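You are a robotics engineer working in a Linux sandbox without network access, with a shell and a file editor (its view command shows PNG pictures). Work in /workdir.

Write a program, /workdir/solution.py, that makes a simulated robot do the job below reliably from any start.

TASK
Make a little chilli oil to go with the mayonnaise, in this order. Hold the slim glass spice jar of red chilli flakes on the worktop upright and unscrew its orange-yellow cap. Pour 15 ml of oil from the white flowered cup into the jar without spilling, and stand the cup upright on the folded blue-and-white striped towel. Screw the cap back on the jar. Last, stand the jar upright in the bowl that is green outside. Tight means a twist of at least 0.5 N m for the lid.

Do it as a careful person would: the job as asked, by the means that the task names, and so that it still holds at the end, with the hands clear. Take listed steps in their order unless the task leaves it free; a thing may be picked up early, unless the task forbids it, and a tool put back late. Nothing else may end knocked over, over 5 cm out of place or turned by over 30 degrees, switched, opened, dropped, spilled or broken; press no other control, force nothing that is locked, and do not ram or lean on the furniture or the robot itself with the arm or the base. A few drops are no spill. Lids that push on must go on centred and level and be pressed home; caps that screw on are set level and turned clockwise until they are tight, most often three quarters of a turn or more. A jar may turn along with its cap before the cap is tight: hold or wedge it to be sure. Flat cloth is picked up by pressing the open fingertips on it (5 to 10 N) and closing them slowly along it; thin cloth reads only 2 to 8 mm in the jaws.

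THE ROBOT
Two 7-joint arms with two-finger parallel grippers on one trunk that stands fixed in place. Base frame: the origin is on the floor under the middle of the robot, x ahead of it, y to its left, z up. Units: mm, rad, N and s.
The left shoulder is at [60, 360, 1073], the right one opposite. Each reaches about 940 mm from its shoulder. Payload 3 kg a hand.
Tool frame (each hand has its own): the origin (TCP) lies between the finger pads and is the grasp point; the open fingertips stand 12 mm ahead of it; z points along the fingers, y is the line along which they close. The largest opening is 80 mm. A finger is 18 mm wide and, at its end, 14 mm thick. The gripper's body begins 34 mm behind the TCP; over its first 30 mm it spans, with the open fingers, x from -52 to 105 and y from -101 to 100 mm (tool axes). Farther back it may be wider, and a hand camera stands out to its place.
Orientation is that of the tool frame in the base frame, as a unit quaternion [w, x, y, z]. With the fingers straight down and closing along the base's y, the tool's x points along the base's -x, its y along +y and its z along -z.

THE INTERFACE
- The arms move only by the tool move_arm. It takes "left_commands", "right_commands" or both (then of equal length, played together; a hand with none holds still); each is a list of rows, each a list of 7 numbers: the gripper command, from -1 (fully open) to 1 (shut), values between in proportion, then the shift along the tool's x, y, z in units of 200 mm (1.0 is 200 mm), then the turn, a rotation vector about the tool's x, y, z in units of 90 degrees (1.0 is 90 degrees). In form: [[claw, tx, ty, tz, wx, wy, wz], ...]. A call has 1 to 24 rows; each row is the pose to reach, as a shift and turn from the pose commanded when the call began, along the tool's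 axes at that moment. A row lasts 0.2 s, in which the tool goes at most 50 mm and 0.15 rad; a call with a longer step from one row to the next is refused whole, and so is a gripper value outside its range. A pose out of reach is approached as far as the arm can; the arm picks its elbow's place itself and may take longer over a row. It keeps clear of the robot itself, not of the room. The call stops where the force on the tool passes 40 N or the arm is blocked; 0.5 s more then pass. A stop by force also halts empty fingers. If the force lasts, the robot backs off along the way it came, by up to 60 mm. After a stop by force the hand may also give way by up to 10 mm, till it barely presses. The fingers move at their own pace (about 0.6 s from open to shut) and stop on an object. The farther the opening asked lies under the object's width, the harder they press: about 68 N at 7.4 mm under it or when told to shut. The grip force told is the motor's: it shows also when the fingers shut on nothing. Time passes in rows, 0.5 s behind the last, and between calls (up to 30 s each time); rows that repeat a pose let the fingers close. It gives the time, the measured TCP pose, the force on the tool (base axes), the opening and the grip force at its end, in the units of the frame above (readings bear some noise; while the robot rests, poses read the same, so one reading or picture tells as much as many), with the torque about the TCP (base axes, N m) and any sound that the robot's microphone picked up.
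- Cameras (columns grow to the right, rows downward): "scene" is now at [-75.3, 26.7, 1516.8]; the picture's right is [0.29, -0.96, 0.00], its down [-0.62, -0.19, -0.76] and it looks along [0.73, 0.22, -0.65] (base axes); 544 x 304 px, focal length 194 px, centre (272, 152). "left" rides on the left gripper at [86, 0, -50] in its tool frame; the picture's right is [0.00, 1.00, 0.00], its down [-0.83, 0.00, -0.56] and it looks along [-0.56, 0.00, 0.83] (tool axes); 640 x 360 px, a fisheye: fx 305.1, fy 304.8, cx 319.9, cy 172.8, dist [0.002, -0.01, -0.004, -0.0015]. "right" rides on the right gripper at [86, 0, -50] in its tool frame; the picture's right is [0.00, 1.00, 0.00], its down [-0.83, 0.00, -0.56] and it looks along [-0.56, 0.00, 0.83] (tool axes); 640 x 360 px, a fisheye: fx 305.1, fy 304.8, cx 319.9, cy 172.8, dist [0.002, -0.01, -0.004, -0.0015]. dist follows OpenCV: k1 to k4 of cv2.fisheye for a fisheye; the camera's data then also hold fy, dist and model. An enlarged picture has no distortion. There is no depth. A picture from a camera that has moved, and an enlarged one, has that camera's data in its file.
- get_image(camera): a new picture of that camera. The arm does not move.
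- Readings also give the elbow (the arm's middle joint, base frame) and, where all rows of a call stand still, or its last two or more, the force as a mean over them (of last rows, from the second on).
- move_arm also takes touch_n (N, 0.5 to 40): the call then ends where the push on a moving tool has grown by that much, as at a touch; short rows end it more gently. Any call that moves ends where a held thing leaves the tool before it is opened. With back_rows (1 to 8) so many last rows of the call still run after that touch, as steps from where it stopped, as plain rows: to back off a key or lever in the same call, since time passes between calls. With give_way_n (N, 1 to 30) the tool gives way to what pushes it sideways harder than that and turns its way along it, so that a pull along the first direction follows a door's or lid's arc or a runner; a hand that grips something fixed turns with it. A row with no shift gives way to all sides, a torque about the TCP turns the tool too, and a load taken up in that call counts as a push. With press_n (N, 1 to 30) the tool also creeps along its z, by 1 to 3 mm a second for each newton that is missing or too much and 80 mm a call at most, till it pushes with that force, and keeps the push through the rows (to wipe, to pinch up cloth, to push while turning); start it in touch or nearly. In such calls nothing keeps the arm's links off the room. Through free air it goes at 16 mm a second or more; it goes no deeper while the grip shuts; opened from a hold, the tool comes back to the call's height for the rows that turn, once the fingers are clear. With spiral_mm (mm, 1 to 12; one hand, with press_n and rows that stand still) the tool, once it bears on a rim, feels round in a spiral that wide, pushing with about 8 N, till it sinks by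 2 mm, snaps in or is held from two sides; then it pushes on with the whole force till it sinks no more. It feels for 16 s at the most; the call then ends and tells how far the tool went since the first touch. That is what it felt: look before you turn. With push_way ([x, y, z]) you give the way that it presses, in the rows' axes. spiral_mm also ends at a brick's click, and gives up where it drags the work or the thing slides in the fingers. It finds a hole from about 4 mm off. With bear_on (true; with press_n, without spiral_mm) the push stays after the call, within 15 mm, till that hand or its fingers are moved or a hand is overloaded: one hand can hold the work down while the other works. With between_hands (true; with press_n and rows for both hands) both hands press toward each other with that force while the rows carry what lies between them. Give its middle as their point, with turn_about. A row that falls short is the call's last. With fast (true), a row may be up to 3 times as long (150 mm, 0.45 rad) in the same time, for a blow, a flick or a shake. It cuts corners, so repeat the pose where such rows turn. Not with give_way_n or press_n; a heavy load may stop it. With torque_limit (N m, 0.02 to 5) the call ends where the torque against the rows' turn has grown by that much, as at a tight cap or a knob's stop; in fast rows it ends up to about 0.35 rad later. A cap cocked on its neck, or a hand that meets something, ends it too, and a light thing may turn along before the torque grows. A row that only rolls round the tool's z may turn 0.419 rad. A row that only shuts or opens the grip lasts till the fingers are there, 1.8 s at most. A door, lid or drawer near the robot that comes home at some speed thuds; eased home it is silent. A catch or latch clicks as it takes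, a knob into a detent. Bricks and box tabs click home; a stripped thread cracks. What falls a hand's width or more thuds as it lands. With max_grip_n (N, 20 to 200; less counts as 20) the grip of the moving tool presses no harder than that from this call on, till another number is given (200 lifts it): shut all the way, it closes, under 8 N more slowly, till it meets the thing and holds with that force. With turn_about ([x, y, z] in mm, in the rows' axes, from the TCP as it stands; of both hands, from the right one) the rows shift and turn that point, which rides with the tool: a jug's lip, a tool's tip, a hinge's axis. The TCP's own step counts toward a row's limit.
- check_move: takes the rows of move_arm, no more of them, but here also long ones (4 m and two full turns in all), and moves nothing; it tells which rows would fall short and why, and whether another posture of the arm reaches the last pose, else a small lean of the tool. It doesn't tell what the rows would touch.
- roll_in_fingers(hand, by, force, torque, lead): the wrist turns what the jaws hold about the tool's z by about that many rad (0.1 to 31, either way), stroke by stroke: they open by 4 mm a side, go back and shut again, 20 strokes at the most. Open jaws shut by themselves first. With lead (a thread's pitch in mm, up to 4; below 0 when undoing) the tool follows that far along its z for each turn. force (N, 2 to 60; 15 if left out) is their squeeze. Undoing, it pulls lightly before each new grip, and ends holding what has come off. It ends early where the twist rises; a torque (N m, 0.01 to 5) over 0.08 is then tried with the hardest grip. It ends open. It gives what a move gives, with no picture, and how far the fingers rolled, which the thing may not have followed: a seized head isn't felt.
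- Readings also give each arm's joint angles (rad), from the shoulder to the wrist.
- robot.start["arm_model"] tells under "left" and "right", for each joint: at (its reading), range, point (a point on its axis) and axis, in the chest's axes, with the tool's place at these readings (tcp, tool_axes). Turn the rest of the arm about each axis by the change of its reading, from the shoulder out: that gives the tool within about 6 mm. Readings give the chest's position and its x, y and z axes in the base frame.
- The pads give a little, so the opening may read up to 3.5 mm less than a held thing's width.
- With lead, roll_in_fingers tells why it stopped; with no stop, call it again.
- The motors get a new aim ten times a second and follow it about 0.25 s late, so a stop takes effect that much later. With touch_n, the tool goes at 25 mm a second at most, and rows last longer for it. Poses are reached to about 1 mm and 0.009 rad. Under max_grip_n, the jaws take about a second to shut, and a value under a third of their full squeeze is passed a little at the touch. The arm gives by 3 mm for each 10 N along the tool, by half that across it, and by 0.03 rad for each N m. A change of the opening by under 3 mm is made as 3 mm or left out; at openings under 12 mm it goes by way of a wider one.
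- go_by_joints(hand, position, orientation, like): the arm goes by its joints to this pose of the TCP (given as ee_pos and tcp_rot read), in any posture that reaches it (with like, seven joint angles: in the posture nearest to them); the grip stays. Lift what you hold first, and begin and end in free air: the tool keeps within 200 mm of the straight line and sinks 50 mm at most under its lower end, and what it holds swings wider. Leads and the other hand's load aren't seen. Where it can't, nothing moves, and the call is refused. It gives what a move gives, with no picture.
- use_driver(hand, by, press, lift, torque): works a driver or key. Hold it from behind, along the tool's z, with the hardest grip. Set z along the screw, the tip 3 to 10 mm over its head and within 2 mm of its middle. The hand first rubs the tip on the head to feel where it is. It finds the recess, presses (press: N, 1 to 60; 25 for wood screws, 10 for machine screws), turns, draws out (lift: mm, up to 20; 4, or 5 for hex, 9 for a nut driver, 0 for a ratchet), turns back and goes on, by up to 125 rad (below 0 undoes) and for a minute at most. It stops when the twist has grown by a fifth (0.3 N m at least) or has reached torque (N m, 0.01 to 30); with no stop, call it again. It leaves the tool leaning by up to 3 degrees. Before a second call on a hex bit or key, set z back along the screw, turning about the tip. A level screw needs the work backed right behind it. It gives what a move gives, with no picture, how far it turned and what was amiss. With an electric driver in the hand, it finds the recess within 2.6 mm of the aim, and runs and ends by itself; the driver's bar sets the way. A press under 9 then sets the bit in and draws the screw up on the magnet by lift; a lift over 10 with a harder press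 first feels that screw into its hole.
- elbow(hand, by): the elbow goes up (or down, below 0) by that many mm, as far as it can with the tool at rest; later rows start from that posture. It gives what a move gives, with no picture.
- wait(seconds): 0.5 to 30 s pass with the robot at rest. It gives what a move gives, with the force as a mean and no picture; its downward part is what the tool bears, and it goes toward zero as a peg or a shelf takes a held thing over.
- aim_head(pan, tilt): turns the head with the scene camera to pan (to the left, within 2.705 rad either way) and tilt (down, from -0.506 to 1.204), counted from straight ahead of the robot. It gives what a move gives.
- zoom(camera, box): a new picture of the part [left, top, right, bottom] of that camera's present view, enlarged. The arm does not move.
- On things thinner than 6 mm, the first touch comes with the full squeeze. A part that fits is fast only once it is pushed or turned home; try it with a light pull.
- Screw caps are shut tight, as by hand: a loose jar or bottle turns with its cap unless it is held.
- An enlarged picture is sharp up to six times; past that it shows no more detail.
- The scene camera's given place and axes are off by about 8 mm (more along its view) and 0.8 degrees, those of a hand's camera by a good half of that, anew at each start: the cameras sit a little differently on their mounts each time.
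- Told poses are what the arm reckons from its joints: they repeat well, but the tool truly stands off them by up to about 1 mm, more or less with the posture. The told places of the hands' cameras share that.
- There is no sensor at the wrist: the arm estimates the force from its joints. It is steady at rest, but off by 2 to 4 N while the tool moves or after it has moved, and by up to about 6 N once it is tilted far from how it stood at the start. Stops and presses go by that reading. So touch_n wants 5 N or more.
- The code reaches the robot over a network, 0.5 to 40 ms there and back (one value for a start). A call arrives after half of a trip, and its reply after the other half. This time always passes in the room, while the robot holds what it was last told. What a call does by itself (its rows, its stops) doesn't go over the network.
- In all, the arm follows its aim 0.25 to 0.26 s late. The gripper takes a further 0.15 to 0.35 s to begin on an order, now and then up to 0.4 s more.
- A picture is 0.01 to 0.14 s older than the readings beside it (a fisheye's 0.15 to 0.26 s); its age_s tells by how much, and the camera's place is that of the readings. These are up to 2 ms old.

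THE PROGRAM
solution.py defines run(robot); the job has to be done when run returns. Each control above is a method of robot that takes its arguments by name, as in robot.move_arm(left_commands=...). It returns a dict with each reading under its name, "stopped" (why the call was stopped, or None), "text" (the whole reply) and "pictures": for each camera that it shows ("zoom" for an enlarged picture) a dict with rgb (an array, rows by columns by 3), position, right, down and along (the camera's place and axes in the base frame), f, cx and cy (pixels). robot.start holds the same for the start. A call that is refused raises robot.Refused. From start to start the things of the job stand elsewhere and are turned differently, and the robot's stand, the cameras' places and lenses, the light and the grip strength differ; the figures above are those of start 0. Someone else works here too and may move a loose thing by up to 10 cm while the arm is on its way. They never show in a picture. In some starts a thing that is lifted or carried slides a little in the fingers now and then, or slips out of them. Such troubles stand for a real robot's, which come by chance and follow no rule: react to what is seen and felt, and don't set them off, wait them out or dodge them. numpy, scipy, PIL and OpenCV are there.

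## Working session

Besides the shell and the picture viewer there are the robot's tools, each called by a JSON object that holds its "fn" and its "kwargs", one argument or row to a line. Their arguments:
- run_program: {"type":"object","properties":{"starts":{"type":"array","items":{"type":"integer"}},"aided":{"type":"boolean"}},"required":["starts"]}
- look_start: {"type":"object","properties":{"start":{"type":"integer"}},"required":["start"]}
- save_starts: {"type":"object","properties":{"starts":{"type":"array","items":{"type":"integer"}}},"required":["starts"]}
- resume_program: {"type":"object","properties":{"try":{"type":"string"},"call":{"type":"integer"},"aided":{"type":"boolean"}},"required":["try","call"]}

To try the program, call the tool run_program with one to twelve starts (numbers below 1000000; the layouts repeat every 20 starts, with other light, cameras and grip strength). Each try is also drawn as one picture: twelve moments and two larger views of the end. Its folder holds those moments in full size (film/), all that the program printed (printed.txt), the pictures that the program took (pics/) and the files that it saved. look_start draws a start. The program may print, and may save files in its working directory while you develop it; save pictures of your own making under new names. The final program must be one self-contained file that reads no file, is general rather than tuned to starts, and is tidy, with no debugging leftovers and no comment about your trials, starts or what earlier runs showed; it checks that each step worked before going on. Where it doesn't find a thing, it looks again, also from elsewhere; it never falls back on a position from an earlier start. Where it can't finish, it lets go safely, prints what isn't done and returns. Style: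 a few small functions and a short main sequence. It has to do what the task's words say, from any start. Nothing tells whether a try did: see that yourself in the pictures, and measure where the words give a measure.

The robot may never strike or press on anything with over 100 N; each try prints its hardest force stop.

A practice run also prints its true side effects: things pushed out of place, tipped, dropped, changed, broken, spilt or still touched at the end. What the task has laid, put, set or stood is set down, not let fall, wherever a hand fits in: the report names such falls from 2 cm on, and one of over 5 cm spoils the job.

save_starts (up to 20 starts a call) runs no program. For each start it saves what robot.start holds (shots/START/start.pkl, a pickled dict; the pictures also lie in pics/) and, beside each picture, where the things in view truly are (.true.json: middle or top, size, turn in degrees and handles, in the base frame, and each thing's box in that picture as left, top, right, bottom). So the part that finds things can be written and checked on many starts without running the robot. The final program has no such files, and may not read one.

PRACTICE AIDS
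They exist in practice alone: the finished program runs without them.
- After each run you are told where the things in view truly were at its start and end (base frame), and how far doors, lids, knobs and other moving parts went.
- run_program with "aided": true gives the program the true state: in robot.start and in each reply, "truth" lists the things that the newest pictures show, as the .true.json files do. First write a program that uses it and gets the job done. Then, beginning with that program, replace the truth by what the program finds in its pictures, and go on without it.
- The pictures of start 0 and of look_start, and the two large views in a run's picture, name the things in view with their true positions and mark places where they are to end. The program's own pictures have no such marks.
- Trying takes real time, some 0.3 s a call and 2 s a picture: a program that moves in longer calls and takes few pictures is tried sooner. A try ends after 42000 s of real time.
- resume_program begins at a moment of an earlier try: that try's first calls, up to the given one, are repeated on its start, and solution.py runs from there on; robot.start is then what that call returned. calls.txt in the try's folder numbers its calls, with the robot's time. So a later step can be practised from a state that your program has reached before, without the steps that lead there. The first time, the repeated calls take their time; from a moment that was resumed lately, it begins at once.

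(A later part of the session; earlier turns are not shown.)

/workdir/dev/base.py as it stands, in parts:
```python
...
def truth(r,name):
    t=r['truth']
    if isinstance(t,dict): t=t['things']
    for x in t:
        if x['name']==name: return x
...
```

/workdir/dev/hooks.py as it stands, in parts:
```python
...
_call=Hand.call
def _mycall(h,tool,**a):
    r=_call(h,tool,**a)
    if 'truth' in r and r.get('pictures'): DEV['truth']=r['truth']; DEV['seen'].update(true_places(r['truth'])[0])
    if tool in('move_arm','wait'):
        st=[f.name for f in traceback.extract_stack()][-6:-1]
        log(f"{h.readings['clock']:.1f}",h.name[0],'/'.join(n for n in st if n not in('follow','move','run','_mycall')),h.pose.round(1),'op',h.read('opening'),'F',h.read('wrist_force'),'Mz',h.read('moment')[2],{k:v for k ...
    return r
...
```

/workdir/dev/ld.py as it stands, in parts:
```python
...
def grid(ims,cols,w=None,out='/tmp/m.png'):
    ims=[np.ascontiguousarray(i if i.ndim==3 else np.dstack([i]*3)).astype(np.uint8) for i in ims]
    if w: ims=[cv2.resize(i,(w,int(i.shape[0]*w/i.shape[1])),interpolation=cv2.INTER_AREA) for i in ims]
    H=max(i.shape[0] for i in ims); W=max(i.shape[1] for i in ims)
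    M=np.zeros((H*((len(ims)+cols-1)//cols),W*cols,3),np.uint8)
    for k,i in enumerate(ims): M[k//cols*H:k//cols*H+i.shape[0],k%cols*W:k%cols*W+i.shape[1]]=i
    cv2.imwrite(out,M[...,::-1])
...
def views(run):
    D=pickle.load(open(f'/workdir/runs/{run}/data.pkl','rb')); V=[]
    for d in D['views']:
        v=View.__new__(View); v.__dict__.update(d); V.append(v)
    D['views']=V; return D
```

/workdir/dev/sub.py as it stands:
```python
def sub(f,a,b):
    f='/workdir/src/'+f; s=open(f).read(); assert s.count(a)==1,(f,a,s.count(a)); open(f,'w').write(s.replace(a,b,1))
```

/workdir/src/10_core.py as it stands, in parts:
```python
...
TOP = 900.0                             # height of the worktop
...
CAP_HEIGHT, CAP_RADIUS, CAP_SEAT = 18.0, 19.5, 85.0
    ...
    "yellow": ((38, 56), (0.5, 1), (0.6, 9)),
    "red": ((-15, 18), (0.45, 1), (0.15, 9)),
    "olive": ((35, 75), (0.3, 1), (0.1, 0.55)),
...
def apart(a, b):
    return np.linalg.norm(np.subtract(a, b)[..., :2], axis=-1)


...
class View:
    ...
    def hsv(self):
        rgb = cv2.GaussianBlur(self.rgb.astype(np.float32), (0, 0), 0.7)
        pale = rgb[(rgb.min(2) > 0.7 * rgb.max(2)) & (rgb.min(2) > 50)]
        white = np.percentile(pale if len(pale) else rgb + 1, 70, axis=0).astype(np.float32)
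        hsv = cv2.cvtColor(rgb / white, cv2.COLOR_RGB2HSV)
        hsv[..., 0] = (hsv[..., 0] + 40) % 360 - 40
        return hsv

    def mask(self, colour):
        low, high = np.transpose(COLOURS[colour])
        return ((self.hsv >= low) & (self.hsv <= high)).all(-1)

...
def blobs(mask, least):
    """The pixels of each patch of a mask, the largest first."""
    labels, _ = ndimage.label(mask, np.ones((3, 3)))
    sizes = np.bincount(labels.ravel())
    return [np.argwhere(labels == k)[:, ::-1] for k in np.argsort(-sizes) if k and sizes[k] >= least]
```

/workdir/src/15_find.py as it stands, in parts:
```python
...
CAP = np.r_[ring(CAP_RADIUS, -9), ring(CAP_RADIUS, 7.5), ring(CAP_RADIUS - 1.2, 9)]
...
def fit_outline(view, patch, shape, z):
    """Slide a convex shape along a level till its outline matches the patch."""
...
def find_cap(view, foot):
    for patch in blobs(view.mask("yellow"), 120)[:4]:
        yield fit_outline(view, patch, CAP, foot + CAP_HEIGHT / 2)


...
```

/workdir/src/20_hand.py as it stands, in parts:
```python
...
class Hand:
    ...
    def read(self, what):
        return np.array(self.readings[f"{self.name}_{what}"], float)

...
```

View /workdir/start0/pics/000_scene.png

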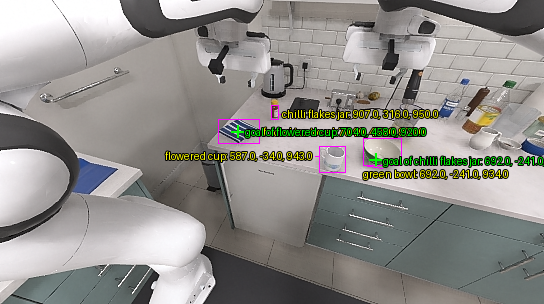

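```bash
cd /workdir; sed -n '/def working_poses/,$p' src_old2/50_cap.py; cut -c1-150 runs/016_start7/log.txt | sed -n 91,112p; cat runs/015_start12/printed.txt | head -40
```

```text
def working_poses(place, yaw):
    """The left hand holds the jar from the side; the right one swings round the cap, slanted away from it."""
    first = max(220, yaw - 50)
    return [posed(place - 4 * heading(yaw), TOP + 63, yaw, 84),
            *(posed(place, TOP + GRIP_CAP + 1.5, first + turn, -50) for turn in (0, STROKE / 2, STROKE))]


def working_room(place, yaw):
    hold, *swing = working_poses(place, yaw)
    return [hold, backed(hold, 45), backed(hold, 90), *swing, *(backed(pose, 60) for pose in swing)]


def choose_work_spot(kitchen, cup_to_towel):
    """Where to work on the jar, and the holding hand's yaw. What can stay where it is, stays."""
    jar, cup = kitchen.jar, kitchen.cup
    fixed = kitchen.others(jar, cup) + [(kitchen.towel.place, cup.radius, TOWEL_HEIGHT + CUP_HEIGHT)] * cup_to_towel
    spots = kitchen.bare_spots(50, (480, 660), (-80, 200))
    if 465 < jar.place[0] < 675 and -95 < jar.place[1] < 215:
        spots.append(jar.place)

    def cost(choice):
        place, yaw = choice
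        poses = working_room(place, yaw)
        gap, cup_gap = room(poses, fixed), room(poses, kitchen.others(jar, kitchen.bowl))
        if apart(place, cup.place) < 150:
            cup_gap = 0
        return (25 * max(25 - gap, 0) + min(25 * max(25 - cup_gap, 0), 250 if cup_to_towel else np.inf)
                + 150 * (place is not jar.place) + 0.4 * apart(place, (540, 50, 0)) + abs(yaw - 275) / 2)

    return min(((place, yaw) for place in spots for yaw in range(250, 301, 10)), key=cost)


def move_cup_aside(kitchen, work_spot, poses):
    """Stand the cup clear of these poses, turned so that the left hand can take it to pour."""
    cup = kitchen.cup
    spots = [spot for spot in kitchen.bare_spots(55, (400, 660), (-140, 300)) + [cup.place]
             if apart(spot, [work_spot, kitchen.jar.place, kitchen.bowl.place]).min() > 165
             and spot[0] < 690 + min(spot[1], 0) * 0.6 and spot[1] > -150
             and room(poses, [(spot, cup.radius, cup.height)]) > 28]
    if not spots:
        raise Trouble("there is no free place for the cup")
    turns = [wrap(handle - cup.handle) for handle in (30, 60, 90)]
    shift(kitchen, cup, min(spots, key=lambda spot: apart(spot, cup.place)), turns)


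def grip_jar_and_cap(kitchen, cup_to_towel):
    """Clear a place to work, then take the jar with the left hand and its cap with the right one."""
    jar = kitchen.jar
    place, yaw = choose_work_spot(kitchen, cup_to_towel)
    poses = working_room(place, yaw)
    if cup_to_towel and (room(poses, kitchen.others(jar)) < 14 or apart(place, kitchen.cup.place) < 150):
        move_cup_aside(kitchen, place, poses)
    if place is not jar.place:
        shift(kitchen, jar, place)
    if room(working_room(jar.place, yaw), kitchen.others(jar)) < 5:
        raise Trouble("there is no room for the hands at the jar")
    take(kitchen.left, jar, working_poses(jar.place, yaw)[0], standoff=90, width=2 * JAR_RADIUS - 1)
    _, first, middle, last = working_poses(jar.place, yaw)
    above = posed(jar.place + 70 * heading(middle[3]), CLEAR, middle[3], -25)
    return take(kitchen.right, jar, first if cup_to_towel else last, vantage=above)


def regrip(hand, pose):
    hand.grip(2 * CAP_RADIUS + 10)
    if not hand.move(pose) or abs(hand.grip(0) - 2 * CAP_RADIUS) > 4:
        raise Trouble("the fingers lost the cap")


def is_free(hand):
    """Pull at the cap a little: off its thread, it follows the hand."""
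    pose = hand.pose
    hand.move(raised(pose, 4), speed=10)
    rise = hand.place[2] - pose[2]
    print('  pull', round(rise,1), hand.read("wrist_force")[2])
    hand.move(pose, speed=10)
    return rise > 2.8


def unscrew_cap(kitchen):
    hand = kitchen.right
    pose = grip_jar_and_cap(kitchen, cup_to_towel=True)
    for stroke in range(14):
        pose = raised(pose, LEAD * STROKE / 360 * (stroke < 7))
        if not hand.move(turned(pose, STROKE), spin=25):
            raise Trouble("the cap does not turn")
        if stroke >= 4 and is_free(hand):
            kitchen.jar.finder = find_loosely_shut_jar
            return part_hands(kitchen)
        regrip(hand, pose)
    raise Trouble("the cap does not come off")


def part_hands(kitchen):
    for hand in (kitchen.right, kitchen.left):
        let_go(hand)
        hand.park()


def lay_cap_down(kitchen):
    jar, cap = kitchen.jar, kitchen.cap
    spots = [spot for spot in kitchen.bare_spots(50, (400, 720), (-260, 120))
             if min(apart(spot, place) - radius for place, radius, _ in kitchen.others()) > 115]
    if not spots:
        raise Trouble("there is no free place for the cap")
    goal = min(spots, key=lambda spot: apart(spot, jar.place - (0, 140, 0)))
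    hand, start, end = take_from_above(kitchen, jar, goal, (TOP + CAP_SEAT + 19, TOP + 15))
    over = raised(end, start[2] - end[2] + 18)
    carry(hand, cap, [raised(start, 18), over, raised(end, 20)])
    set_down(hand, end)
    let_go(hand)
    jar.finder = find_open_jar
    confirm(hand, cap, goal)


def put_cap_on(kitchen):
    jar, cap = kitchen.jar, kitchen.cap
    hand, start, end = take_from_above(kitchen, cap, jar.place, (TOP + 15, TOP + CAP_SEAT + 19))
    carry(hand, cap, [raised(start, end[2] - start[2] + 22), raised(end, 22)])
    set_down(hand, end)
    let_go(hand)
    jar.finder = find_loosely_shut_jar
    confirm(hand, jar, end[:3])


def tighten_cap(kitchen):
    hand = kitchen.right
    pose = raised(grip_jar_and_cap(kitchen, cup_to_towel=False), 2)
    for stroke in range(12):
        pose = raised(pose, -LEAD * STROKE / 360)
        ok = hand.move(turned(pose, -STROKE), spin=15, torque_limit=0.5, press_n=5, push_way=(hand.axes.T @ -UP).tolist())
        print('  screw', hand.pose[2:4].round(1), hand.read('moment')[2], not ok)
        if not ok:
            pose = posed(pose, hand.place[2], *pose[3:])
            regrip(hand, pose)
            before = hand.read("moment")[2] - kitchen.left.read("moment")[2]
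            ok = hand.move(turned(pose, -30), spin=8, torque_limit=1.3)
            print('  snug', hand.pose[3] - pose[3], (hand.read("moment")[2] - kitchen.left.read("moment")[2] - before) / 2, ok)
            kitchen.jar.finder = find_shut_jar
            return part_hands(kitchen)
        regrip(hand, pose)
    raise Trouble("the cap does not get tight")


def stand_jar_in_bowl(kitchen):
    jar, bowl = kitchen.jar, kitchen.bowl
    lift = BOWL_HEIGHT + 12
    height = TOP + GRIP_CAP
    hand, start, end = take_from_above(kitchen, jar, bowl.place, (height, height + BOWL_FLOOR), lift=lift)
    beside = posed(bowl.place + 125 * unit(at(start, 0) - at(end, 0)), height + LIFT, *end[3:])
    carry(hand, jar, [raised(start, LIFT), *kitchen.way(jar, raised(start, LIFT), beside), raised(beside, lift - LIFT),
                      raised(end, lift - BOWL_FLOOR)])
    before = bowl.place
    if not bowl.spot([hand.look()]):
        raise Trouble("the bowl is not where it was")
    end = moved(end, bowl.place - before)
    carry(hand, jar, [raised(end, lift - BOWL_FLOOR), raised(end, 20)])
    set_down(hand, end)
    let_go(hand)
    jar.finder = lambda view: find_cap(view, TOP + BOWL_FLOOR + CAP_SEAT)
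    confirm(hand, jar, bowl.place)


153.8 r open_jar/lay_cap_down/take_from_above/take/grip [ 661.   -79.8 1063.8  205.2    0.1] op 53.0 F [ 0.   0.4 -0.2] Mz 0.04   ["right joints allow
155.1 r lay_cap_down/take_from_above/take [ 659.9  -81.2 1039.3  205.2   -0. ] op 53.0 F [-1.1  0.1  0.3] Mz 0.06   ["right joints allow a turn about 
157.4 r lay_cap_down/take_from_above/take [ 659.6  -80.6 1004.1  205.2    0.2] op 53.0 F [ 0.  -0.2 -0.2] Mz 0.12 {'touch_n': 12}  ["right joints allo
158.7 r open_jar/lay_cap_down/take_from_above/take/grip [ 659.6  -80.6 1004.1  205.2    0.2] op 37.6 F [ 0.  -0.1  0. ] Mz 0.12   ["right joints allow
160.0 r open_jar/lay_cap_down/carry [ 659.6  -80.7 1024.3  204.8   -0.2] op 37.6 F [-1.3  0.7 -1.9] Mz -0.12   ["right joints allow a turn about the t
162.7 r open_jar/lay_cap_down/carry [ 660.5 -219.4 1023.5  193.2    0.2] op 37.6 F [-1.   0.4 -2.6] Mz -0.02   ["right joints allow a turn about the t
164.1 r open_jar/lay_cap_down/carry [ 661.8 -219.4 1003.8  193.3   -0.4] op 37.7 F [-0.9  0.9 -1.3] Mz 0.0  STOP stopped in row 5 (right hand): the fo
165.4 r persist/persist/clear_hands [ 660.6 -219.9 1023.3  193.2    0.2] op 37.7 F [ 0.9  0.5 -2. ] Mz -0.04   ["right joints allow a turn about the t
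168.9 r persist/persist/clear_hands [ 660.9  -81.1 1022.9  205.    -0.1] op 37.6 F [-0.3  0.  -1.8] Mz 0.07   ["right joints allow a turn about the to
170.3 r persist/clear_hands/set_down [ 658.7  -81.  1009.6  205.    -0.1] op 37.6 F [-0.4 -0.2 -1.8] Mz 0.01 {'touch_n': 10}  ["right joints allow a t
172.9 r persist/clear_hands/set_down [ 659.8  -80.5 1003.9  205.     0. ] op 37.6 F [-0.5 -0.3 -0.2] Mz 0.03 {'touch_n': 6} STOP stopped in row 10 (ri
174.0 r persist/persist/clear_hands/let_go/grip [ 659.7  -80.5 1003.9  205.     0. ] op 51.6 F [-0.6  0.2 -0.6] Mz 0.04   ["right joints allow a turn 
175.7 r persist/clear_hands/let_go [ 659.5  -80.4 1063.7  205.     0. ] op 51.6 F [-1.1  0.  -1. ] Mz -0.11   ["right joints allow a turn about the to
176.8 r persist/persist/clear_hands/let_go/grip [ 659.5  -80.3 1063.7  205.     0. ] op 79.6 F [-1.1  0.  -1. ] Mz -0.11   ["right joints allow a turn
177.9 r clear_hands/park/travel [ 659.4  -80.5 1090.6  205.1    0.4] op 79.6 F [-1.1 -0.1 -0.9] Mz -0.09   ["right joints allow a turn about the tool'
181.2 r clear_hands/park/travel [ 419.9 -400.4 1217.5  180.2    0.1] op 79.6 F [ 0.   0.6 -0.6] Mz -0.05   ["right joints allow a turn about the tool'
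182.3 l clear_hands/park/travel [ 420.   400.1 1220.2  180.2   -0. ] op 80.0 F [-0.2  0.8  0. ] Mz 0.1   ["left joints allow a turn about the tool's z
184.8 r persist/survey/travel [ 541.  -190.8 1220.1  179.6   29.5] op 79.6 F [ 0.8 -0.2 -0.6] Mz -0.17   ["right joints allow a turn about the tool's 
  view 9 {'cap': array([664., -89., 997.]), 'cap_rot': (50.0, 0), 'jar': array([664., -89., 950.]), 'jar_rot': (23.0, 0), 'cup': array([513.1,   2.8, 
187.0 l persist/survey/travel [ 539.2  258.7 1220.1  179.8   30. ] op 80.0 F [-0.5  0.   1.3] Mz 0.19   ["left joints allow a turn about the tool's z 
  view 10 {'cap': array([664., -89., 997.]), 'cap_rot': (50.0, 0), 'jar': array([664., -89., 950.]), 'jar_rot': (23.0, 0), 'cup': array([513.1,   2.8,
188.9 r persist/survey/travel [ 609.9 -119.8 1219.6  180.     8.4] op 79.6 F [-0.8  0.2 -0.9] Mz -0.06   ["right joints allow a turn about the tool's 
unscrew_cap 14
 [l jar 0.8 0.3] [l jar 1.1 -0.4] [l jar -0.2 -0.1] [r jar 0.8 -0.5]  pull 3.8 0.9
lay_cap_down 140
 [r jar 1.2 -0.6]FAILED Trouble('the cap slipped or met something') ['lay_cap_down', 'carry'] stopped in row 4 (right hand): the held thing left the tool; the commanded pose is now the measured one
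```

```bash
cd /workdir; grep -h -o "pull [-0-9. ]*" runs/01[345]_start*/printed.txt | head -40; for s in 0 1 3 7 9 13 17; do echo $s; grep is_free runs/016_start$s/log.txt | cut -c1-130; grep -h "cap_rot" runs/016_start$s/log.txt | sed -n '7,10p' | cut -c1-140; done
```

```text
pull 2.9 
pull 3.4 -0.1
pull 3.8 0.9
pull 0.8 -1.3
pull 1.1 -0.8
pull 0.4 -2.8
pull 0.2 -3.4
pull 1.4 -2.1
pull 2.6 -3.5
pull 3.0 -0.5
pull 4.0 -3.8
pull 3.1 -0.8
0
  view 8 {'cap': array([907., 316., 994.]), 'cap_rot': (56.0, 0), 'jar': array([907., 316., 950.]), 'jar_rot': (56.0, 0), 'cup': array([781.
  view 9 {'cap': array([907., 316., 994.]), 'cap_rot': (56.0, 0), 'jar': array([907., 316., 950.]), 'jar_rot': (56.0, 0), 'cup': array([781.
1
  view 6 {'cap': array([633., 154., 922.]), 'cap_rot': (170.0, 90), 'jar': array([625., 110., 922.]), 'jar_rot': (170.0, 90), 'cup': array([
  view 7 {'cap': array([633., 154., 922.]), 'cap_rot': (170.0, 90), 'jar': array([625., 110., 922.]), 'jar_rot': (170.0, 90), 'cup': array([
  view 8 {'cap': array([633., 154., 922.]), 'cap_rot': (170.0, 90), 'jar': array([625., 110., 922.]), 'jar_rot': (170.0, 90), 'cup': array([
  view 9 {'cap': array([633., 154., 922.]), 'cap_rot': (170.0, 90), 'jar': array([625., 110., 922.]), 'jar_rot': (170.0, 90), 'cup': array([
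3
156.7 r open_jar/unscrew/is_free [ 542.4   18.  1009.6  285.9  -50. ] op 38.5 F [-0.1  0.4 -2.5] Mz -0.12 {'touch_n': 8}  ["right 
158.4 r open_jar/unscrew/is_free [ 542.1   18.4 1000.9  286.   -50.1] op 38.5 F [ 1.3  1.3 -2.2] Mz 0.05   ["right joints allow a 
  view 6 {'cap': array([842.,  12., 994.]), 'cap_rot': (-79.0, 0), 'jar': array([842.,  12., 950.]), 'jar_rot': (-79.0, 0), 'cup': array([ 6
  view 7 {'cap': array([542.,  19., 994.]), 'cap_rot': (-90.0, 0), 'jar': array([542.,  19., 950.]), 'jar_rot': (-90.0, 0), 'cup': array([ 6
  view 8 {'cap': array([542.,  19., 994.]), 'cap_rot': (-90.0, 0), 'jar': array([542.,  19., 950.]), 'jar_rot': (-90.0, 0), 'cup': array([ 6
  view 9 {'cap': array([542.,  19., 995.]), 'cap_rot': (-90.0, 0), 'jar': array([542.,  19., 950.]), 'jar_rot': (-90.0, 0), 'cup': array([ 6
7
126.4 r open_jar/unscrew/is_free [ 660.4  -79.4 1008.8  285.8  -49.8] op 39.0 F [-0.3 -1.8 -1. ] Mz 0.01 {'touch_n': 8}  ["right j
128.1 r open_jar/unscrew/is_free [ 660.1  -78.9 1000.6  285.9  -50. ] op 39.0 F [-2.6  0.1  0. ] Mz 0.19   ["right joints allow a 
  view 6 {'cap': array([661., -80., 994.]), 'cap_rot': (19.0, 0), 'jar': array([661., -80., 950.]), 'jar_rot': (19.0, 0), 'cup': array([513.
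  view 7 {'cap': array([660., -79., 995.]), 'cap_rot': (19.0, 0), 'jar': array([661., -80., 950.]), 'jar_rot': (19.0, 0), 'cup': array([513.
  view 8 {'cap': array([660., -80., 998.]), 'cap_rot': (54.0, 0), 'jar': array([660., -80., 950.]), 'jar_rot': (26.0, 0), 'cup': array([513.
  view 9 {'cap': array([664., -89., 997.]), 'cap_rot': (50.0, 0), 'jar': array([664., -89., 950.]), 'jar_rot': (23.0, 0), 'cup': array([513.
9
99.1 r open_jar/unscrew/is_free [ 672.4   85.9 1008.6  295.7  -50. ] op 38.3 F [-3.5 -2.1  0.2] Mz 0.03 {'touch_n': 8}  ["right jo
100.8 r open_jar/unscrew/is_free [ 672.1   87.1 1001.3  295.8  -49.9] op 38.3 F [-3.7 -2.3 -0.5] Mz 0.06   ["right joints allow a 
  view 6 {'cap': array([677.,  88., 998.]), 'cap_rot': (-84.0, 0), 'jar': array([677.,  88., 950.]), 'jar_rot': (-116.0, 0), 'cup': array([4
  view 7 {'cap': array([677.,  88., 998.]), 'cap_rot': (-84.0, 0), 'jar': array([677.,  88., 950.]), 'jar_rot': (-116.0, 0), 'cup': array([4
  view 8 {'cap': array([680.,  95., 997.]), 'cap_rot': (-83.0, 0), 'jar': array([680.,  95., 950.]), 'jar_rot': (-115.0, 0), 'cup': array([4
  view 9 {'cap': array([680.,  95., 997.]), 'cap_rot': (-83.0, 0), 'jar': array([680.,  95., 950.]), 'jar_rot': (-115.0, 0), 'cup': array([4
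13
98.5 r open_jar/unscrew/is_free [ 665.8  192.9 1008.2  286.3  -50.1] op 38.6 F [3.8 0.2 1.6] Mz 0.06 {'touch_n': 8}  ["right joint
100.2 r open_jar/unscrew/is_free [ 665.3  193.3 1000.9  286.4  -50.4] op 38.6 F [5.4 1.  0.9] Mz 0.35   ["right joints allow a tur
  view 6 {'cap': array([665., 194., 998.]), 'cap_rot': (97.0, 0), 'jar': array([665., 194., 950.]), 'jar_rot': (59.0, 0), 'cup': array([525.
  view 7 {'cap': array([663., 187., 997.]), 'cap_rot': (96.0, 0), 'jar': array([663., 187., 950.]), 'jar_rot': (58.0, 0), 'cup': array([525.
  view 8 {'cap': array([663., 187., 997.]), 'cap_rot': (96.0, 0), 'jar': array([663., 187., 950.]), 'jar_rot': (58.0, 0), 'cup': array([525.
  view 9 {'cap': array([663., 187., 997.]), 'cap_rot': (96.0, 0), 'jar': array([663., 187., 950.]), 'jar_rot': (58.0, 0), 'cup': array([525.
17
182.9 r open_jar/unscrew/is_free [ 538.8   -1.  1009.1  316.1  -49.8] op 38.6 F [ 0.2  0.7 -2.3] Mz 0.05 {'touch_n': 8}  ["right j
184.6 r open_jar/unscrew/is_free [ 538.4   -0.5 1001.1  316.   -50. ] op 38.6 F [ 0.6  1.5 -1.1] Mz 0.26   ["right joints allow a 
  view 6 {'cap': array([587., 113., 994.]), 'cap_rot': (127.0, 0), 'jar': array([587., 113., 950.]), 'jar_rot': (127.0, 0), 'cup': array([36
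  view 7 {'cap': array([587., 113., 994.]), 'cap_rot': (127.0, 0), 'jar': array([587., 113., 950.]), 'jar_rot': (127.0, 0), 'cup': array([36
  view 8 {'cap': array([587., 113., 994.]), 'cap_rot': (127.0, 0), 'jar': array([587., 113., 950.]), 'jar_rot': (127.0, 0), 'cup': array([36
  view 9 {'cap': array([587., 113., 994.]), 'cap_rot': (127.0, 0), 'jar': array([587., 113., 950.]), 'jar_rot': (127.0, 0), 'cup': array([36
```

```bash
cd /workdir; tail -5 runs/015_start12/calls.txt | cut -c1-260; grep -n "slip\|left the tool" runs/016_start1/log.txt | cut -c1-260; grep -n -B4 "left the tool" runs/016_start1/log.txt | cut -c1-150; ls runs | head -20; grep -l "left the tool" runs/*/printed.txt runs/*/calls.txt runs/*/log.txt
```

```text
87 145.9 s move_arm
88 147.2 s move_arm
89 149.5 s move_arm
90 151.1 s move_arm
91 152.4 s move_arm
26:28.5 l persist/weigh/carry [ 611.7   41.8 1102.7  149.9   -0.1] op 0.0 F [-0.4 -0.6  0.4] Mz 0.04  STOP stopped in row 8 (left hand): the held thing left the tool; the commanded pose is now the measured one ["left joints allow a turn about the tool's z of: 
22-21.2 l persist/weigh/take_from_above/take/grip [ 611.9   42.3 1056.6  149.9   -0. ] op 53.1 F [-1.7 -0.1  0.2] Mz 0.05   ["left joints allow a turn
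23-22.5 l weigh/take_from_above/take [ 611.    40.9 1030.8  149.9   -0. ] op 53.1 F [-1.7  0.5  1.2] Mz -0.01   ["left joints allow a turn about the t
24-24.8 l weigh/take_from_above/take [612.5  40.9 995.8 150.5   0.3] op 53.1 F [-1.6 -0.5  2.3] Mz 0.08 {'touch_n': 12}  ["left joints allow a turn ab
25-26.6 l persist/weigh/take_from_above/take/grip [612.4  40.8 995.9 150.5   0.3] op 39.0 F [-1.6 -0.6  2.3] Mz 0.08   ["left joints allow a turn abou
26:28.5 l persist/weigh/carry [ 611.7   41.8 1102.7  149.9   -0.1] op 0.0 F [-0.4 -0.6  0.4] Mz 0.04  STOP stopped in row 8 (left hand): the held thin
002_start1
003_start1
004_start1
005_start1
006_start1
007_start1
008_start0
008_start12
008_start13
008_start17
008_start18
008_start3
008_start4
008_start5
008_start7
008_start9
009_start1
010_start17
010_start3
011_start1
runs/015_start12/printed.txt
runs/016_start1/log.txt
runs/016_start13/log.txt
```

```bash
cd /workdir; grep -n -B6 -A12 "left the tool" runs/016_start13/log.txt | cut -c1-175; cat runs/016_start13/printed.txt | cut -c1-200
```

```text
107-  spot jar 1 [661.6 187.4 998. ] loose err 1.5 0.0
108-176.2 l open_jar/lay_cap_down/take_from_above/take/grip [ 661.4  187.3 1064.2  164.    -0.1] op 52.9 F [ 1.2 -1.2 -0.5] Mz -0.04   ["left joints allow a turn about the too
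109-177.5 l lay_cap_down/take_from_above/take [ 661.7  187.5 1039.1  164.    -0.1] op 52.9 F [2.  0.  0.7] Mz -0.01   ["left joints allow a turn about the tool's z of: [4.189,
110-179.8 l lay_cap_down/take_from_above/take [ 661.7  187.4 1004.2  164.     0.3] op 52.9 F [ 1.6 -1.4  0. ] Mz 0.2 {'touch_n': 12}  ["left joints allow a turn about the tool
111-181.1 l open_jar/lay_cap_down/take_from_above/take/grip [ 661.2  187.4 1004.4  164.     0.5] op 38.0 F [ 1.3 -1.   1. ] Mz 0.25   ["left joints allow a turn about the tool
112-182.4 l open_jar/lay_cap_down/carry [ 661.8  187.4 1023.2  164.    -0.1] op 38.0 F [ 1.9 -1.1 -2. ] Mz 0.02   ["left joints allow a turn about the tool's z of: [4.189, -2.
113:184.1 l open_jar/lay_cap_down/carry [ 683.7  100.  1022.7  157.7   -0. ] op 0.0 F [ 0.1 -1.4  0.9] Mz 0.17  STOP stopped in row 6 (left hand): the held thing left the tool
114-185.2 r clear_hands/park/travel [ 420.3 -400.3 1220.2  180.     0. ] op 79.6 F [ 2.9 -0.4 -1.5] Mz 0.06   ["right joints allow a turn about the tool's z of: [1.92, -4.712]
115-186.3 l persist/persist/clear_hands/let_go/grip [ 683.8  100.  1022.5  157.7   -0. ] op 14.1 F [ 0.8 -2.4  1.6] Mz 0.13   ["left joints allow a turn about the tool's z of:
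116-188.1 l persist/clear_hands/let_go [ 683.6  100.  1082.9  157.7   -0. ] op 14.1 F [ 1.5 -0.3 -0.5] Mz 0.08   ["left joints allow a turn about the tool's z of: [3.84, -2.09
117-189.6 l persist/persist/clear_hands/let_go/grip [ 683.5   99.8 1082.8  157.7   -0.2] op 80.0 F [ 1.3 -0.3  0.8] Mz 0.01   ["left joints allow a turn about the tool's z of:
118-190.7 l clear_hands/park/travel [ 683.7  100.  1089.8  157.7   -0.2] op 80.0 F [ 0.7 -0.1  1.2] Mz 0.0   ["left joints allow a turn about the tool's z of: [3.84, -2.094]"]
119-194.0 l clear_hands/park/travel [ 421.   400.5 1221.5  179.9    0.3] op 80.0 F [ 1.9 -2.8 -0.4] Mz 0.07   ["left joints allow a turn about the tool's z of: [4.712, -3.316]
120-196.5 r persist/survey/travel [ 540.1 -190.5 1220.8  179.7   30. ] op 79.6 F [ 1.5 -0.4 -0.6] Mz 0.32   ["right joints allow a turn about the tool's z of: [2.618, -3.84]"]
121-  view 12 {'cap': array([676., 134., 997.]), 'cap_rot': (92.0, 0), 'jar': array([676., 134., 950.]), 'jar_rot': (54.0, 0), 'cup': array([525.6, -18.9, 943. ])}
122-198.6 l persist/survey/travel [ 539.9  260.  1220.   180.    29.8] op 80.0 F [ 1.7 -0.8 -0.8] Mz 0.06   ["left joints allow a turn about the tool's z of: [3.84, -1.92]"]
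123-  view 13 {'cap': array([676., 134., 997.]), 'cap_rot': (92.0, 0), 'jar': array([676., 134., 950.]), 'jar_rot': (54.0, 0), 'cup': array([525.6, -18.9, 943. ])}
124-200.6 r persist/survey/travel [ 609.4 -119.5 1219.5  180.1    8.1] op 79.6 F [ 2.3 -0.7 -0.6] Mz 0.04   ["right joints allow a turn about the tool's z of: [2.094, -3.84]"]
125-  view 14 {'cap': array([676., 134., 997.]), 'cap_rot': (92.0, 0), 'jar': array([676., 134., 950.]), 'jar_rot': (54.0, 0), 'cup': array([525.6, -18.9, 943. ])}
open_jar: the cap slipped or met something
open_jar: the cap slipped or met something
open_jar: the cap slipped or met something
open_jar: the cap slipped or met something
open_jar: the cap slipped or met something
t 344 depths None
Not done: open jar, pour oil, stand cup on towel, shut jar, stand jar in bowl
```

```bash
cd /workdir; cat > /tmp/g.py <<'E'
exec(open('dev/ld.py').read())
V=views('016_start14')['views']
for i,v in enumerate(V):
    if v.tag!='survey': print(i,v.tag,v.hand,[(p.round(1),round(s,2)) for p,s in find_cap(v,TOP+CAP_SEAT)][:1])
v=[v for v in V if v.tag!='survey'][0]
p=blobs(v.mask('yellow'),120)[0]; x0,y0=p.min(0)-30; x1,y1=p.max(0)+30
cx=(x0+x1)//2
for y in range(y0,y1-30,3): print(y,v.rgb[y,cx],v.hsv[y,cx].round(2))
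grid([cv2.resize(v.rgb[y0:y1,x0:x1],None,fx=3,fy=3),cv2.resize(v.mask('yellow')[y0:y1,x0:x1]*np.uint8(255),None,fx=3,fy=3)],2)
E
python3 /tmp/g.py
```

```text
0 persist right []
1 persist left [(array([676.2, -16.7, 994. ]), np.float64(0.8))]
2 persist right [(array([676.3, -17.1, 994. ]), np.float64(0.9))]
3 persist left [(array([677. , -15.4, 994. ]), np.float64(0.84))]
4 take right [(array([677.7, -15.1, 994. ]), np.float64(0.86))]
5 shift right [(array([ 826.3, -274.5,  994. ]), np.float64(-2.06))]
6 take right [(array([677.1, -16.7, 994. ]), np.float64(0.91))]
7 shift right [(array([639.8, -79.1, 994. ]), np.float64(0.92))]
8 take left [(array([639.9, -76.4, 994. ]), np.float64(0.43))]
9 persist right [(array([639.3, -79.1, 994. ]), np.float64(0.86))]
10 persist left [(array([638.7, -77.3, 994. ]), np.float64(0.82))]
11 persist right [(array([639.2, -79.3, 994. ]), np.float64(0.92))]
12 persist left [(array([639.6, -76.8, 994. ]), np.float64(0.83))]
13 take left [(array([639.8, -76.7, 994. ]), np.float64(0.45))]
14 persist right [(array([639.5, -79. , 994. ]), np.float64(0.88))]
15 persist left [(array([639.3, -78. , 994. ]), np.float64(0.8))]
16 persist right [(array([639.1, -79.3, 994. ]), np.float64(0.9))]
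17 persist left [(array([640.4, -76.6, 994. ]), np.float64(0.84))]
18 take left [(array([639.8, -76.4, 994. ]), np.float64(0.42))]
19 persist right [(array([639.6, -79. , 994. ]), np.float64(0.9))]
20 persist left [(array([638.6, -77.9, 994. ]), np.float64(0.79))]
21 persist right [(array([639.3, -79.2, 994. ]), np.float64(0.9))]
22 persist left [(array([640., -77., 994.]), np.float64(0.81))]
23 take left [(array([639.7, -76.8, 994. ]), np.float64(0.42))]
24 persist right [(array([639.5, -79. , 994. ]), np.float64(0.9))]
25 persist left [(array([638.9, -78. , 994. ]), np.float64(0.78))]
26 persist right [(array([639. , -79.3, 994. ]), np.float64(0.89))]
27 persist left [(array([639.8, -76.6, 994. ]), np.float64(0.84))]
28 take left [(array([640.1, -76.2, 994. ]), np.float64(0.4))]Traceback (most recent call last):
  File "/tmp/g.py", line 6, in <module>
    p=blobs(v.mask('yellow'),120)[0]; x0,y0=p.min(0)-30; x1,y1=p.max(0)+30
      ~~~~~~~~~~~~~~~~~~~~~~~~~~~^^^
IndexError: list index out of range
```

```bash
cd /workdir; sed -i 's/^def _mycall(h,tool,\*\*a):/def _mycall(h,tool,**a):/; s/if .:. not in l\[:22\] and l.strip()\]/if ":" not in l[:22] and l.strip() and "joints allow" not in l]/' dev/hooks.py; grep -n "joints allow" dev/hooks.py | wc -l; cut -c1-140 runs/016_start14/log.txt | sed -n 12,36p; sed -i "s/^v=\[v for v in V.*/v=V[8]/; s/^for i,v in enum.*/for i,v in []:/" /tmp/g.py; python3 /tmp/g.py
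```

```text
1
  spot jar 4 [676.3 -17.1 994. ] tight err 0.7 -0.1
  spot cap 4 NOT  
  spot towel 4 [521.8 138.7 917. ]  err 0.2 -6.3
  spot cup 4 [ 637.3 -218.7  985. ] None err 0.0 0.8
  spot bowl 4 [ 553.  -542.9  968. ]  
===== open_jar
18.8 r take/sight/travel [ 638.2 -219.7 1089.6  185.6    0.1] op 80.0 F [-1.6 -1.3  0.2] Mz -0.05   ["right joints allow a turn about the to
20.1 r take/sight/travel [ 636.8 -219.  1030.7  186.1    0. ] op 80.0 F [-1.5  0.3  1.4] Mz -0.16   ["right joints allow a turn about the to
  view 4 {'cap': array([677., -17., 994.]), 'cap_rot': (-9.0, 0), 'jar': array([677., -17., 950.]), 'jar_rot': (-9.0, 0), 'cup': array([ 637
  spot cup 1 [ 637.9 -218.8  985. ] 36.0 err -0.7 0.6
21.1 r move_cup_aside/shift/take_from_above/take/grip [ 636.8 -218.9 1030.8  186.1    0. ] op 80.0 F [-1.6  0.3  1.4] Mz -0.17   ["right joi
22.4 r shift/take_from_above/take [ 638.  -218.8 1005.8  186.1   -0.1] op 80.0 F [-0.1 -2.4  2.5] Mz -0.15   ["right joints allow a turn abo
24.7 r shift/take_from_above/take [ 637.8 -219.   971.2  186.1    0.1] op 80.0 F [-0.6 -0.7  1.4] Mz 0.09 {'touch_n': 12}  ["right joints al
26.4 r move_cup_aside/shift/take_from_above/take/grip [ 637.7 -219.1  971.2  186.1    0.1] op 74.8 F [-0.5 -0.2  1.4] Mz -0.01   ["right joi
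27.7 r move_cup_aside/shift/carry [ 637.5 -218.5  995.9  186.1    0.1] op 74.8 F [-2.7 -1.3 -3. ] Mz -0.06   ["right joints allow a turn abo
31.6 r move_cup_aside/shift/carry [461.  -59.2 995.6 209.7  -0.2] op 74.8 F [-0.2 -2.2 -2. ] Mz -0.21   ["right joints allow a turn about th
33.4 r move_cup_aside/shift/set_down [460.3 -60.6 976.5 210.1  -0.1] op 74.8 F [ 0.  0. -3.] Mz -0.05 {'touch_n': 10}  ["right joints allow 
35.4 r move_cup_aside/shift/set_down [460.3 -60.4 971.6 210.3   0. ] op 74.8 F [-1.2 -0.5 -1.8] Mz 0.1 {'touch_n': 6} STOP stopped in row 8 
36.3 r clear_work_spot/move_cup_aside/shift/let_go/grip [460.3 -60.3 971.7 210.3   0. ] op 80.0 F [-1.3 -0.4  0.9] Mz 0.11   ["right joints 
38.0 r move_cup_aside/shift/let_go [ 459.9  -60.2 1031.5  210.2   -0.1] op 80.0 F [-1.7 -1.7 -0.6] Mz -0.18   ["right joints allow a turn ab
38.8 r clear_work_spot/move_cup_aside/shift/let_go/grip [ 459.9  -60.2 1031.4  210.2   -0.1] op 80.0 F [-1.7 -1.7 -0.8] Mz -0.2   ["right jo
  view 5 {'cap': array([677., -17., 994.]), 'cap_rot': (-9.0, 0), 'jar': array([677., -17., 950.]), 'jar_rot': (-9.0, 0), 'cup': array([460.
  spot cup 1 [460.6 -60.4 985. ] 34.0 err -0.9 0.6
40.5 r confirm/park/travel [ 459.5  -60.  1089.8  210.2    0.1] op 80.0 F [-0.7  0.1 -0.1] Mz -0.17   ["right joints allow a turn about the 
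43.6 r confirm/park/travel [ 420. -400. 1220.  180.    0.] op 80.0 F [-1.6 -1.2  0. ] Mz -0.12   ["right joints allow a turn about the tool'
62 [179 174 175] [50.79  0.    0.9 ]
65 [188 182 182] [52.98  0.01  0.94]
68 [193 188 188] [60.05  0.01  0.97]
71 [210 206 205] [132.11   0.01   1.06]
74 [223 221 223] [187.2    0.02   1.13]
77 [232 225 212] [55.51  0.07  1.16]
80 [236 218 177] [48.35  0.21  1.19]
83 [255 255 246] [94.53  0.04  1.31]
86 [255 255 250] [127.61   0.03   1.31]
89 [255 255 243] [88.09  0.05  1.3 ]
92 [249 238 202] [56.    0.16  1.25]
95 [253 248 221] [64.49  0.11  1.27]
98 [255 255 249] [111.83   0.03   1.31]
101 [254 255 247] [108.48   0.04   1.31]
104 [255 255 242] [82.81  0.07  1.31]
107 [236 212 148] [47.47  0.35  1.19]
110 [196 158  61] [44.98  0.67  0.98]
113 [154 119  35] [43.86  0.76  0.77]
116 [136 104  37] [42.47  0.73  0.68]
119 [127  98  33] [42.9   0.73  0.64]
122 [130 101  37] [42.84  0.71  0.65]
125 [130 101  36] [42.81  0.71  0.65]
128 [133 103  38] [42.56  0.71  0.66]
131 [131 101  37] [42.62  0.71  0.66]
134 [132 102  38] [42.72  0.7   0.66]
137 [132 103  39] [42.91  0.7   0.66]
140 [137 105  39] [42.62  0.71  0.68]
143 [141 108  39] [42.43  0.72  0.69]
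```

```bash
cd /workdir; python3 - <<'E'
exec(open('dev/sub.py').read())
sub('10_core.py','''    "red": (''','''    "sheen": ((38, 70), (0.13, 1), (1, 9)),
    "red": (''')
sub('15_find.py','''    for patch in blobs(view.mask("yellow"), 120)[:4]:
        yield fit_outline(view, patch, CAP, foot + CAP_HEIGHT / 2)
''','''    yellow, glare = view.mask("yellow"), view.mask("sheen") | (view.rgb[..., 1] > 244)
    for mask in (yellow, ndimage.binary_propagation(yellow, mask=yellow | glare)):
        for patch in blobs(mask, 120)[:4]:
            yield fit_outline(view, patch, CAP, foot + CAP_HEIGHT / 2)
''')
E
cat > /tmp/g.py <<'E'
exec(open('dev/ld.py').read())
for s in (14,7,9,13,17,3,0):
  V=views(f'016_start{s}')['views']; out=[]
  for i,v in enumerate(V[:14]):
    T=v.truth.get('cap')
    if T is None: continue
    c=[(s_,p) for p,s_ in find_cap(v,T[2]-9) if s_>0.5]
    if c:
        b=max(c,key=lambda x:x[0]); bad=[round(s_,2) for s_,p in c if apart(p,T)>10]
        out.append(f"{i}:{b[0]:.2f}/{apart(b[1],T):.1f}{bad or ''}")
    else: out.append(f'{i}:-')
  print(s,*out)
E
time python3 /tmp/g.py
```

```text
14 0:- 1:0.81/2.0 2:0.90/0.7 3:0.89/0.7 4:0.86/2.1 5:- 6:0.91/0.5 7:0.92/0.2 8:0.91/0.7 9:0.86/0.7 10:0.82/2.1 11:0.92/0.8 12:0.88/0.4 13:0.92/0.8
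7 0:0.75/1.1 1:0.89/2.4 2:0.84/1.5 3:0.88/2.0 4:0.92/0.9 5:0.90/0.6 6:0.88/0.7 7:0.89/1.9 8:0.92/0.8 9:0.70/1.2 10:0.83/7.3 11:0.89/1.1 12:0.85/2.6 13:0.92/0.1
9 0:0.84/0.8 1:- 2:0.90/1.7 3:0.89/1.9 4:0.88/0.9 5:0.91/2.4 6:0.91/0.5 7:0.92/0.7 8:0.85/1.1 9:- 10:0.88/1.2 11:0.88/1.6 12:0.90/0.3 13:0.85/0.4
13 0:0.81/3.7 1:0.89/1.6 2:0.87/2.9 3:0.87/1.2 4:0.89/1.1 5:0.88/1.3 6:0.92/1.0 7:0.85/4.5 8:0.90/0.6 9:0.85/4.0 10:0.87/1.0 11:0.92/0.8 12:0.87/2.2 13:-
17 0:0.80/5.1 1:0.86/2.1 2:0.85/3.8 3:0.85/1.1 4:0.90/0.6 5:0.84/4.7 6:0.86/1.9 7:0.87/3.6 8:0.84/0.8 9:0.91/0.9 10:0.89/0.7 11:0.91/0.5 12:0.90/0.8 13:0.89/2.2
3 0:- 1:- 2:0.87/2.0 3:0.83/5.7 4:- 5:- 6:0.90/0.7 7:0.84/0.3 8:0.90/2.1 9:0.92/1.1 10:0.93/1.2 11:0.89/2.5 12:0.88/7.2 13:0.90/2.9
0 1:- 2:0.74/9.8 3:0.84/2.5 5:- 6:- 7:- 8:- 9:-
real	0m5.643s
user	0m5.389s
sys	0m0.179s
```

```bash
cd /workdir; cut -c1-330 runs/016_start0/log.txt | sed -n 18,48p | sed 's/\["[a-z]* joints allow[^"]*"//' | cut -c1-300
```

```text
19.6 l take/sight/travel [ 587.8  -44.5 1091.3   98.    -0. ] op 80.0 F [-1.5  1.5 -0.7] Mz 0.04   ]
20.9 l take/sight/travel [ 585.7  -45.3 1030.9   98.    -0.1] op 80.0 F [-1.   1.4 -0.9] Mz -0.12   ]
  view 4 {'jar': array([907., 316., 950.]), 'jar_rot': (56.0, 0), 'cup': array([586.9, -46.5, 943. ])}
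  spot cup 1 [586.7 -45.7 985. ] 68.0 err 0.8 -0.1
22.0 l move_cup_aside/shift/take_from_above/take/grip [ 585.7  -45.3 1031.    98.    -0.1] op 80.0 F [-1.1  1.4 -0.9] Mz -0.11   ]
23.3 l shift/take_from_above/take [ 586.3  -45.8 1005.5   98.    -0.1] op 80.0 F [-0.2 -0.3  0.1] Mz -0.08   ]
25.6 l shift/take_from_above/take [586.9 -45.5 971.4  98.   -0.1] op 80.0 F [-3.4  0.8 -0.7] Mz 0.07 {'touch_n': 12}  ]
27.5 l move_cup_aside/shift/take_from_above/take/grip [586.8 -45.7 971.3  98.   -0.1] op 75.0 F [-2.7  1.1 -0.9] Mz 0.09   ]
28.8 l move_cup_aside/shift/carry [586.7 -44.9 995.5  98.   -0. ] op 75.0 F [-2.   1.  -3.8] Mz -0.03   ]
32.5 l move_cup_aside/shift/carry [778.1  21.2 996.  120.2   0.1] op 75.0 F [-1.7  1.2 -4.3] Mz 0.0   ]
34.9 l move_cup_aside/shift/set_down [780.9  19.2 975.9 120.3   0.1] op 75.0 F [-1.4 -0.1 -3.5] Mz 0.0 {'touch_n': 10}  ]
37.4 l move_cup_aside/shift/set_down [781.5  18.7 971.2 119.7  -0. ] op 75.0 F [-2.1 -0.7 -5.3] Mz -0.13 {'touch_n': 6} STOP stopped in row 10 (left hand): the force on the tool changed by as much as was asked; the commanded pose now lies on the row's line, as far along as the tool got ["left joints
39.0 l clear_work_spot/move_cup_aside/shift/let_go/grip [781.2  19.6 970.9 119.7  -0. ] op 80.0 F [-1.4  0.1 -2.3] Mz -0.08   ]
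40.1 l move_cup_aside/shift/let_go [ 779.1   19.8 1000.3  119.7   -0.1] op 80.0 F [-1.2 -0.2 -1.2] Mz 0.07   ['left hand out of reach, approached as far as the arm can: row 3 (row 3: the arm is stretched; short by 21.0 mm and 0.0 rad)', "left joints allow a turn about the tool's z of: [3.142, -2.618
40.9 l clear_work_spot/move_cup_aside/shift/let_go/grip [ 779.2   20.1 1000.2  119.7   -0.1] op 80.0 F [-0.8 -0.6 -1.4] Mz 0.05   ]
  view 5 {'cap': array([907., 316., 994.]), 'cap_rot': (56.0, 0), 'jar': array([907., 316., 950.]), 'jar_rot': (56.0, 0), 'cup': array([781.6,  17.4, 943. ])}
  spot cup 1 [781.9  18.5 985. ] 244.0 err 0.8 0.8
41.8 l confirm/park/travel [ 778.2   20.9 1007.2  119.7   -0.1] op 80.0 F [-1.8 -1.6 -1.3] Mz -0.05   ['left hand out of reach, approached as far as the arm can: row 1 (row 1: the arm is stretched; short by 8.0 mm and 0.0 rad)', "left joints allow a turn about the tool's z of: [3.142, -2.618]"]
43.0 r clear_hands/park/travel [ 420.5 -400.  1220.3  179.9    0. ] op 80.0 F [-1.5 -0.7 -0.8] Mz -0.01   ]
44.0 l clear_hands/park/travel [ 775.6   21.7 1014.6  119.7   -0.1] op 80.0 F [-0.6  0.7 -0.2] Mz 0.0   ['left hand out of reach, approached as far as the arm can: row 1 (row 1: the arm is stretched; short by 7.0 mm and 0.0 rad)', "left joints allow a turn about the tool's z of: [3.142, -2.618]"]
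46.5 r persist/survey/travel [ 538.6 -189.7 1218.7  180.2   29.9] op 80.0 F [-0.3 -0.2  2. ] Mz 0.0   ]
  view 6 {'cap': array([907., 316., 994.]), 'cap_rot': (56.0, 0), 'jar': array([907., 316., 950.]), 'jar_rot': (56.0, 0), 'cup': array([781.6,  17.4, 943. ])}
47.3 l persist/survey/travel [ 774.8   22.2 1022.7  119.7   -0.3] op 80.0 F [-2.   0.  -1.6] Mz -0.02   ['left hand out of reach, approached as far as the arm can: row 1 (row 1: the arm is stretched; short by 29.0 mm and 0.0 rad)', "left joints allow a turn about the tool's z of: [3.142, -2.618]"]
49.8 r clear_hands/park/travel [ 419.9 -400.1 1220.7  180.1   -0.1] op 80.0 F [ 0.1 -0.1 -1. ] Mz 0.03   ]
50.7 l clear_hands/park/travel [ 772.9   23.  1034.   119.7   -0.4] op 80.0 F [-2.9  1.  -1.3] Mz -0.03   ['left hand out of reach, approached as far as the arm can: row 1 (row 1: the arm is stretched; short by 23.0 mm and 0.0 rad)', "left joints allow a turn about the tool's z of: [2.967, -2.618]"]
53.2 r persist/survey/travel [ 540.3 -190.4 1218.6  180.    29.9] op 80.0 F [ 0.5 -1.3  0.2] Mz -0.07   ]
  view 7 {'cap': array([907., 316., 994.]), 'cap_rot': (56.0, 0), 'jar': array([907., 316., 950.]), 'jar_rot': (56.0, 0), 'cup': array([781.6,  17.4, 943. ])}
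53.9 l persist/survey/travel [ 770.9   24.  1042.4  119.7   -0.3] op 80.0 F [-0.5  1.1 -2.2] Mz -0.01   ['left hand out of reach, approached as far as the arm can: row 1 (row 1: the arm is stretched; short by 19.0 mm and 0.0 rad)', "left joints allow a turn about the tool's z of: [2.967, -2.618]"]
56.5 r clear_hands/park/travel [ 419.5 -400.  1220.6  179.9    0.2] op 80.0 F [-0.5 -1.8  0.5] Mz 0.05   ]
57.3 l clear_hands/park/travel [ 770.1   24.1 1048.7  119.7   -0.4] op 80.0 F [-2.  -1.3 -0.7] Mz -0.08   ['left hand out of reach, approached as far as the arm can: row 1 (row 1: the arm is stretched; short by 18.0 mm and 0.0 rad)', "left joints allow a turn about the tool's z of: [3.142, -2.618]"]
59.8 r persist/survey/travel [ 539.9 -190.2 1220.7  179.9   29.8] op 80.0 F [-0.7 -1.   1.1] Mz -0.07   ]
```

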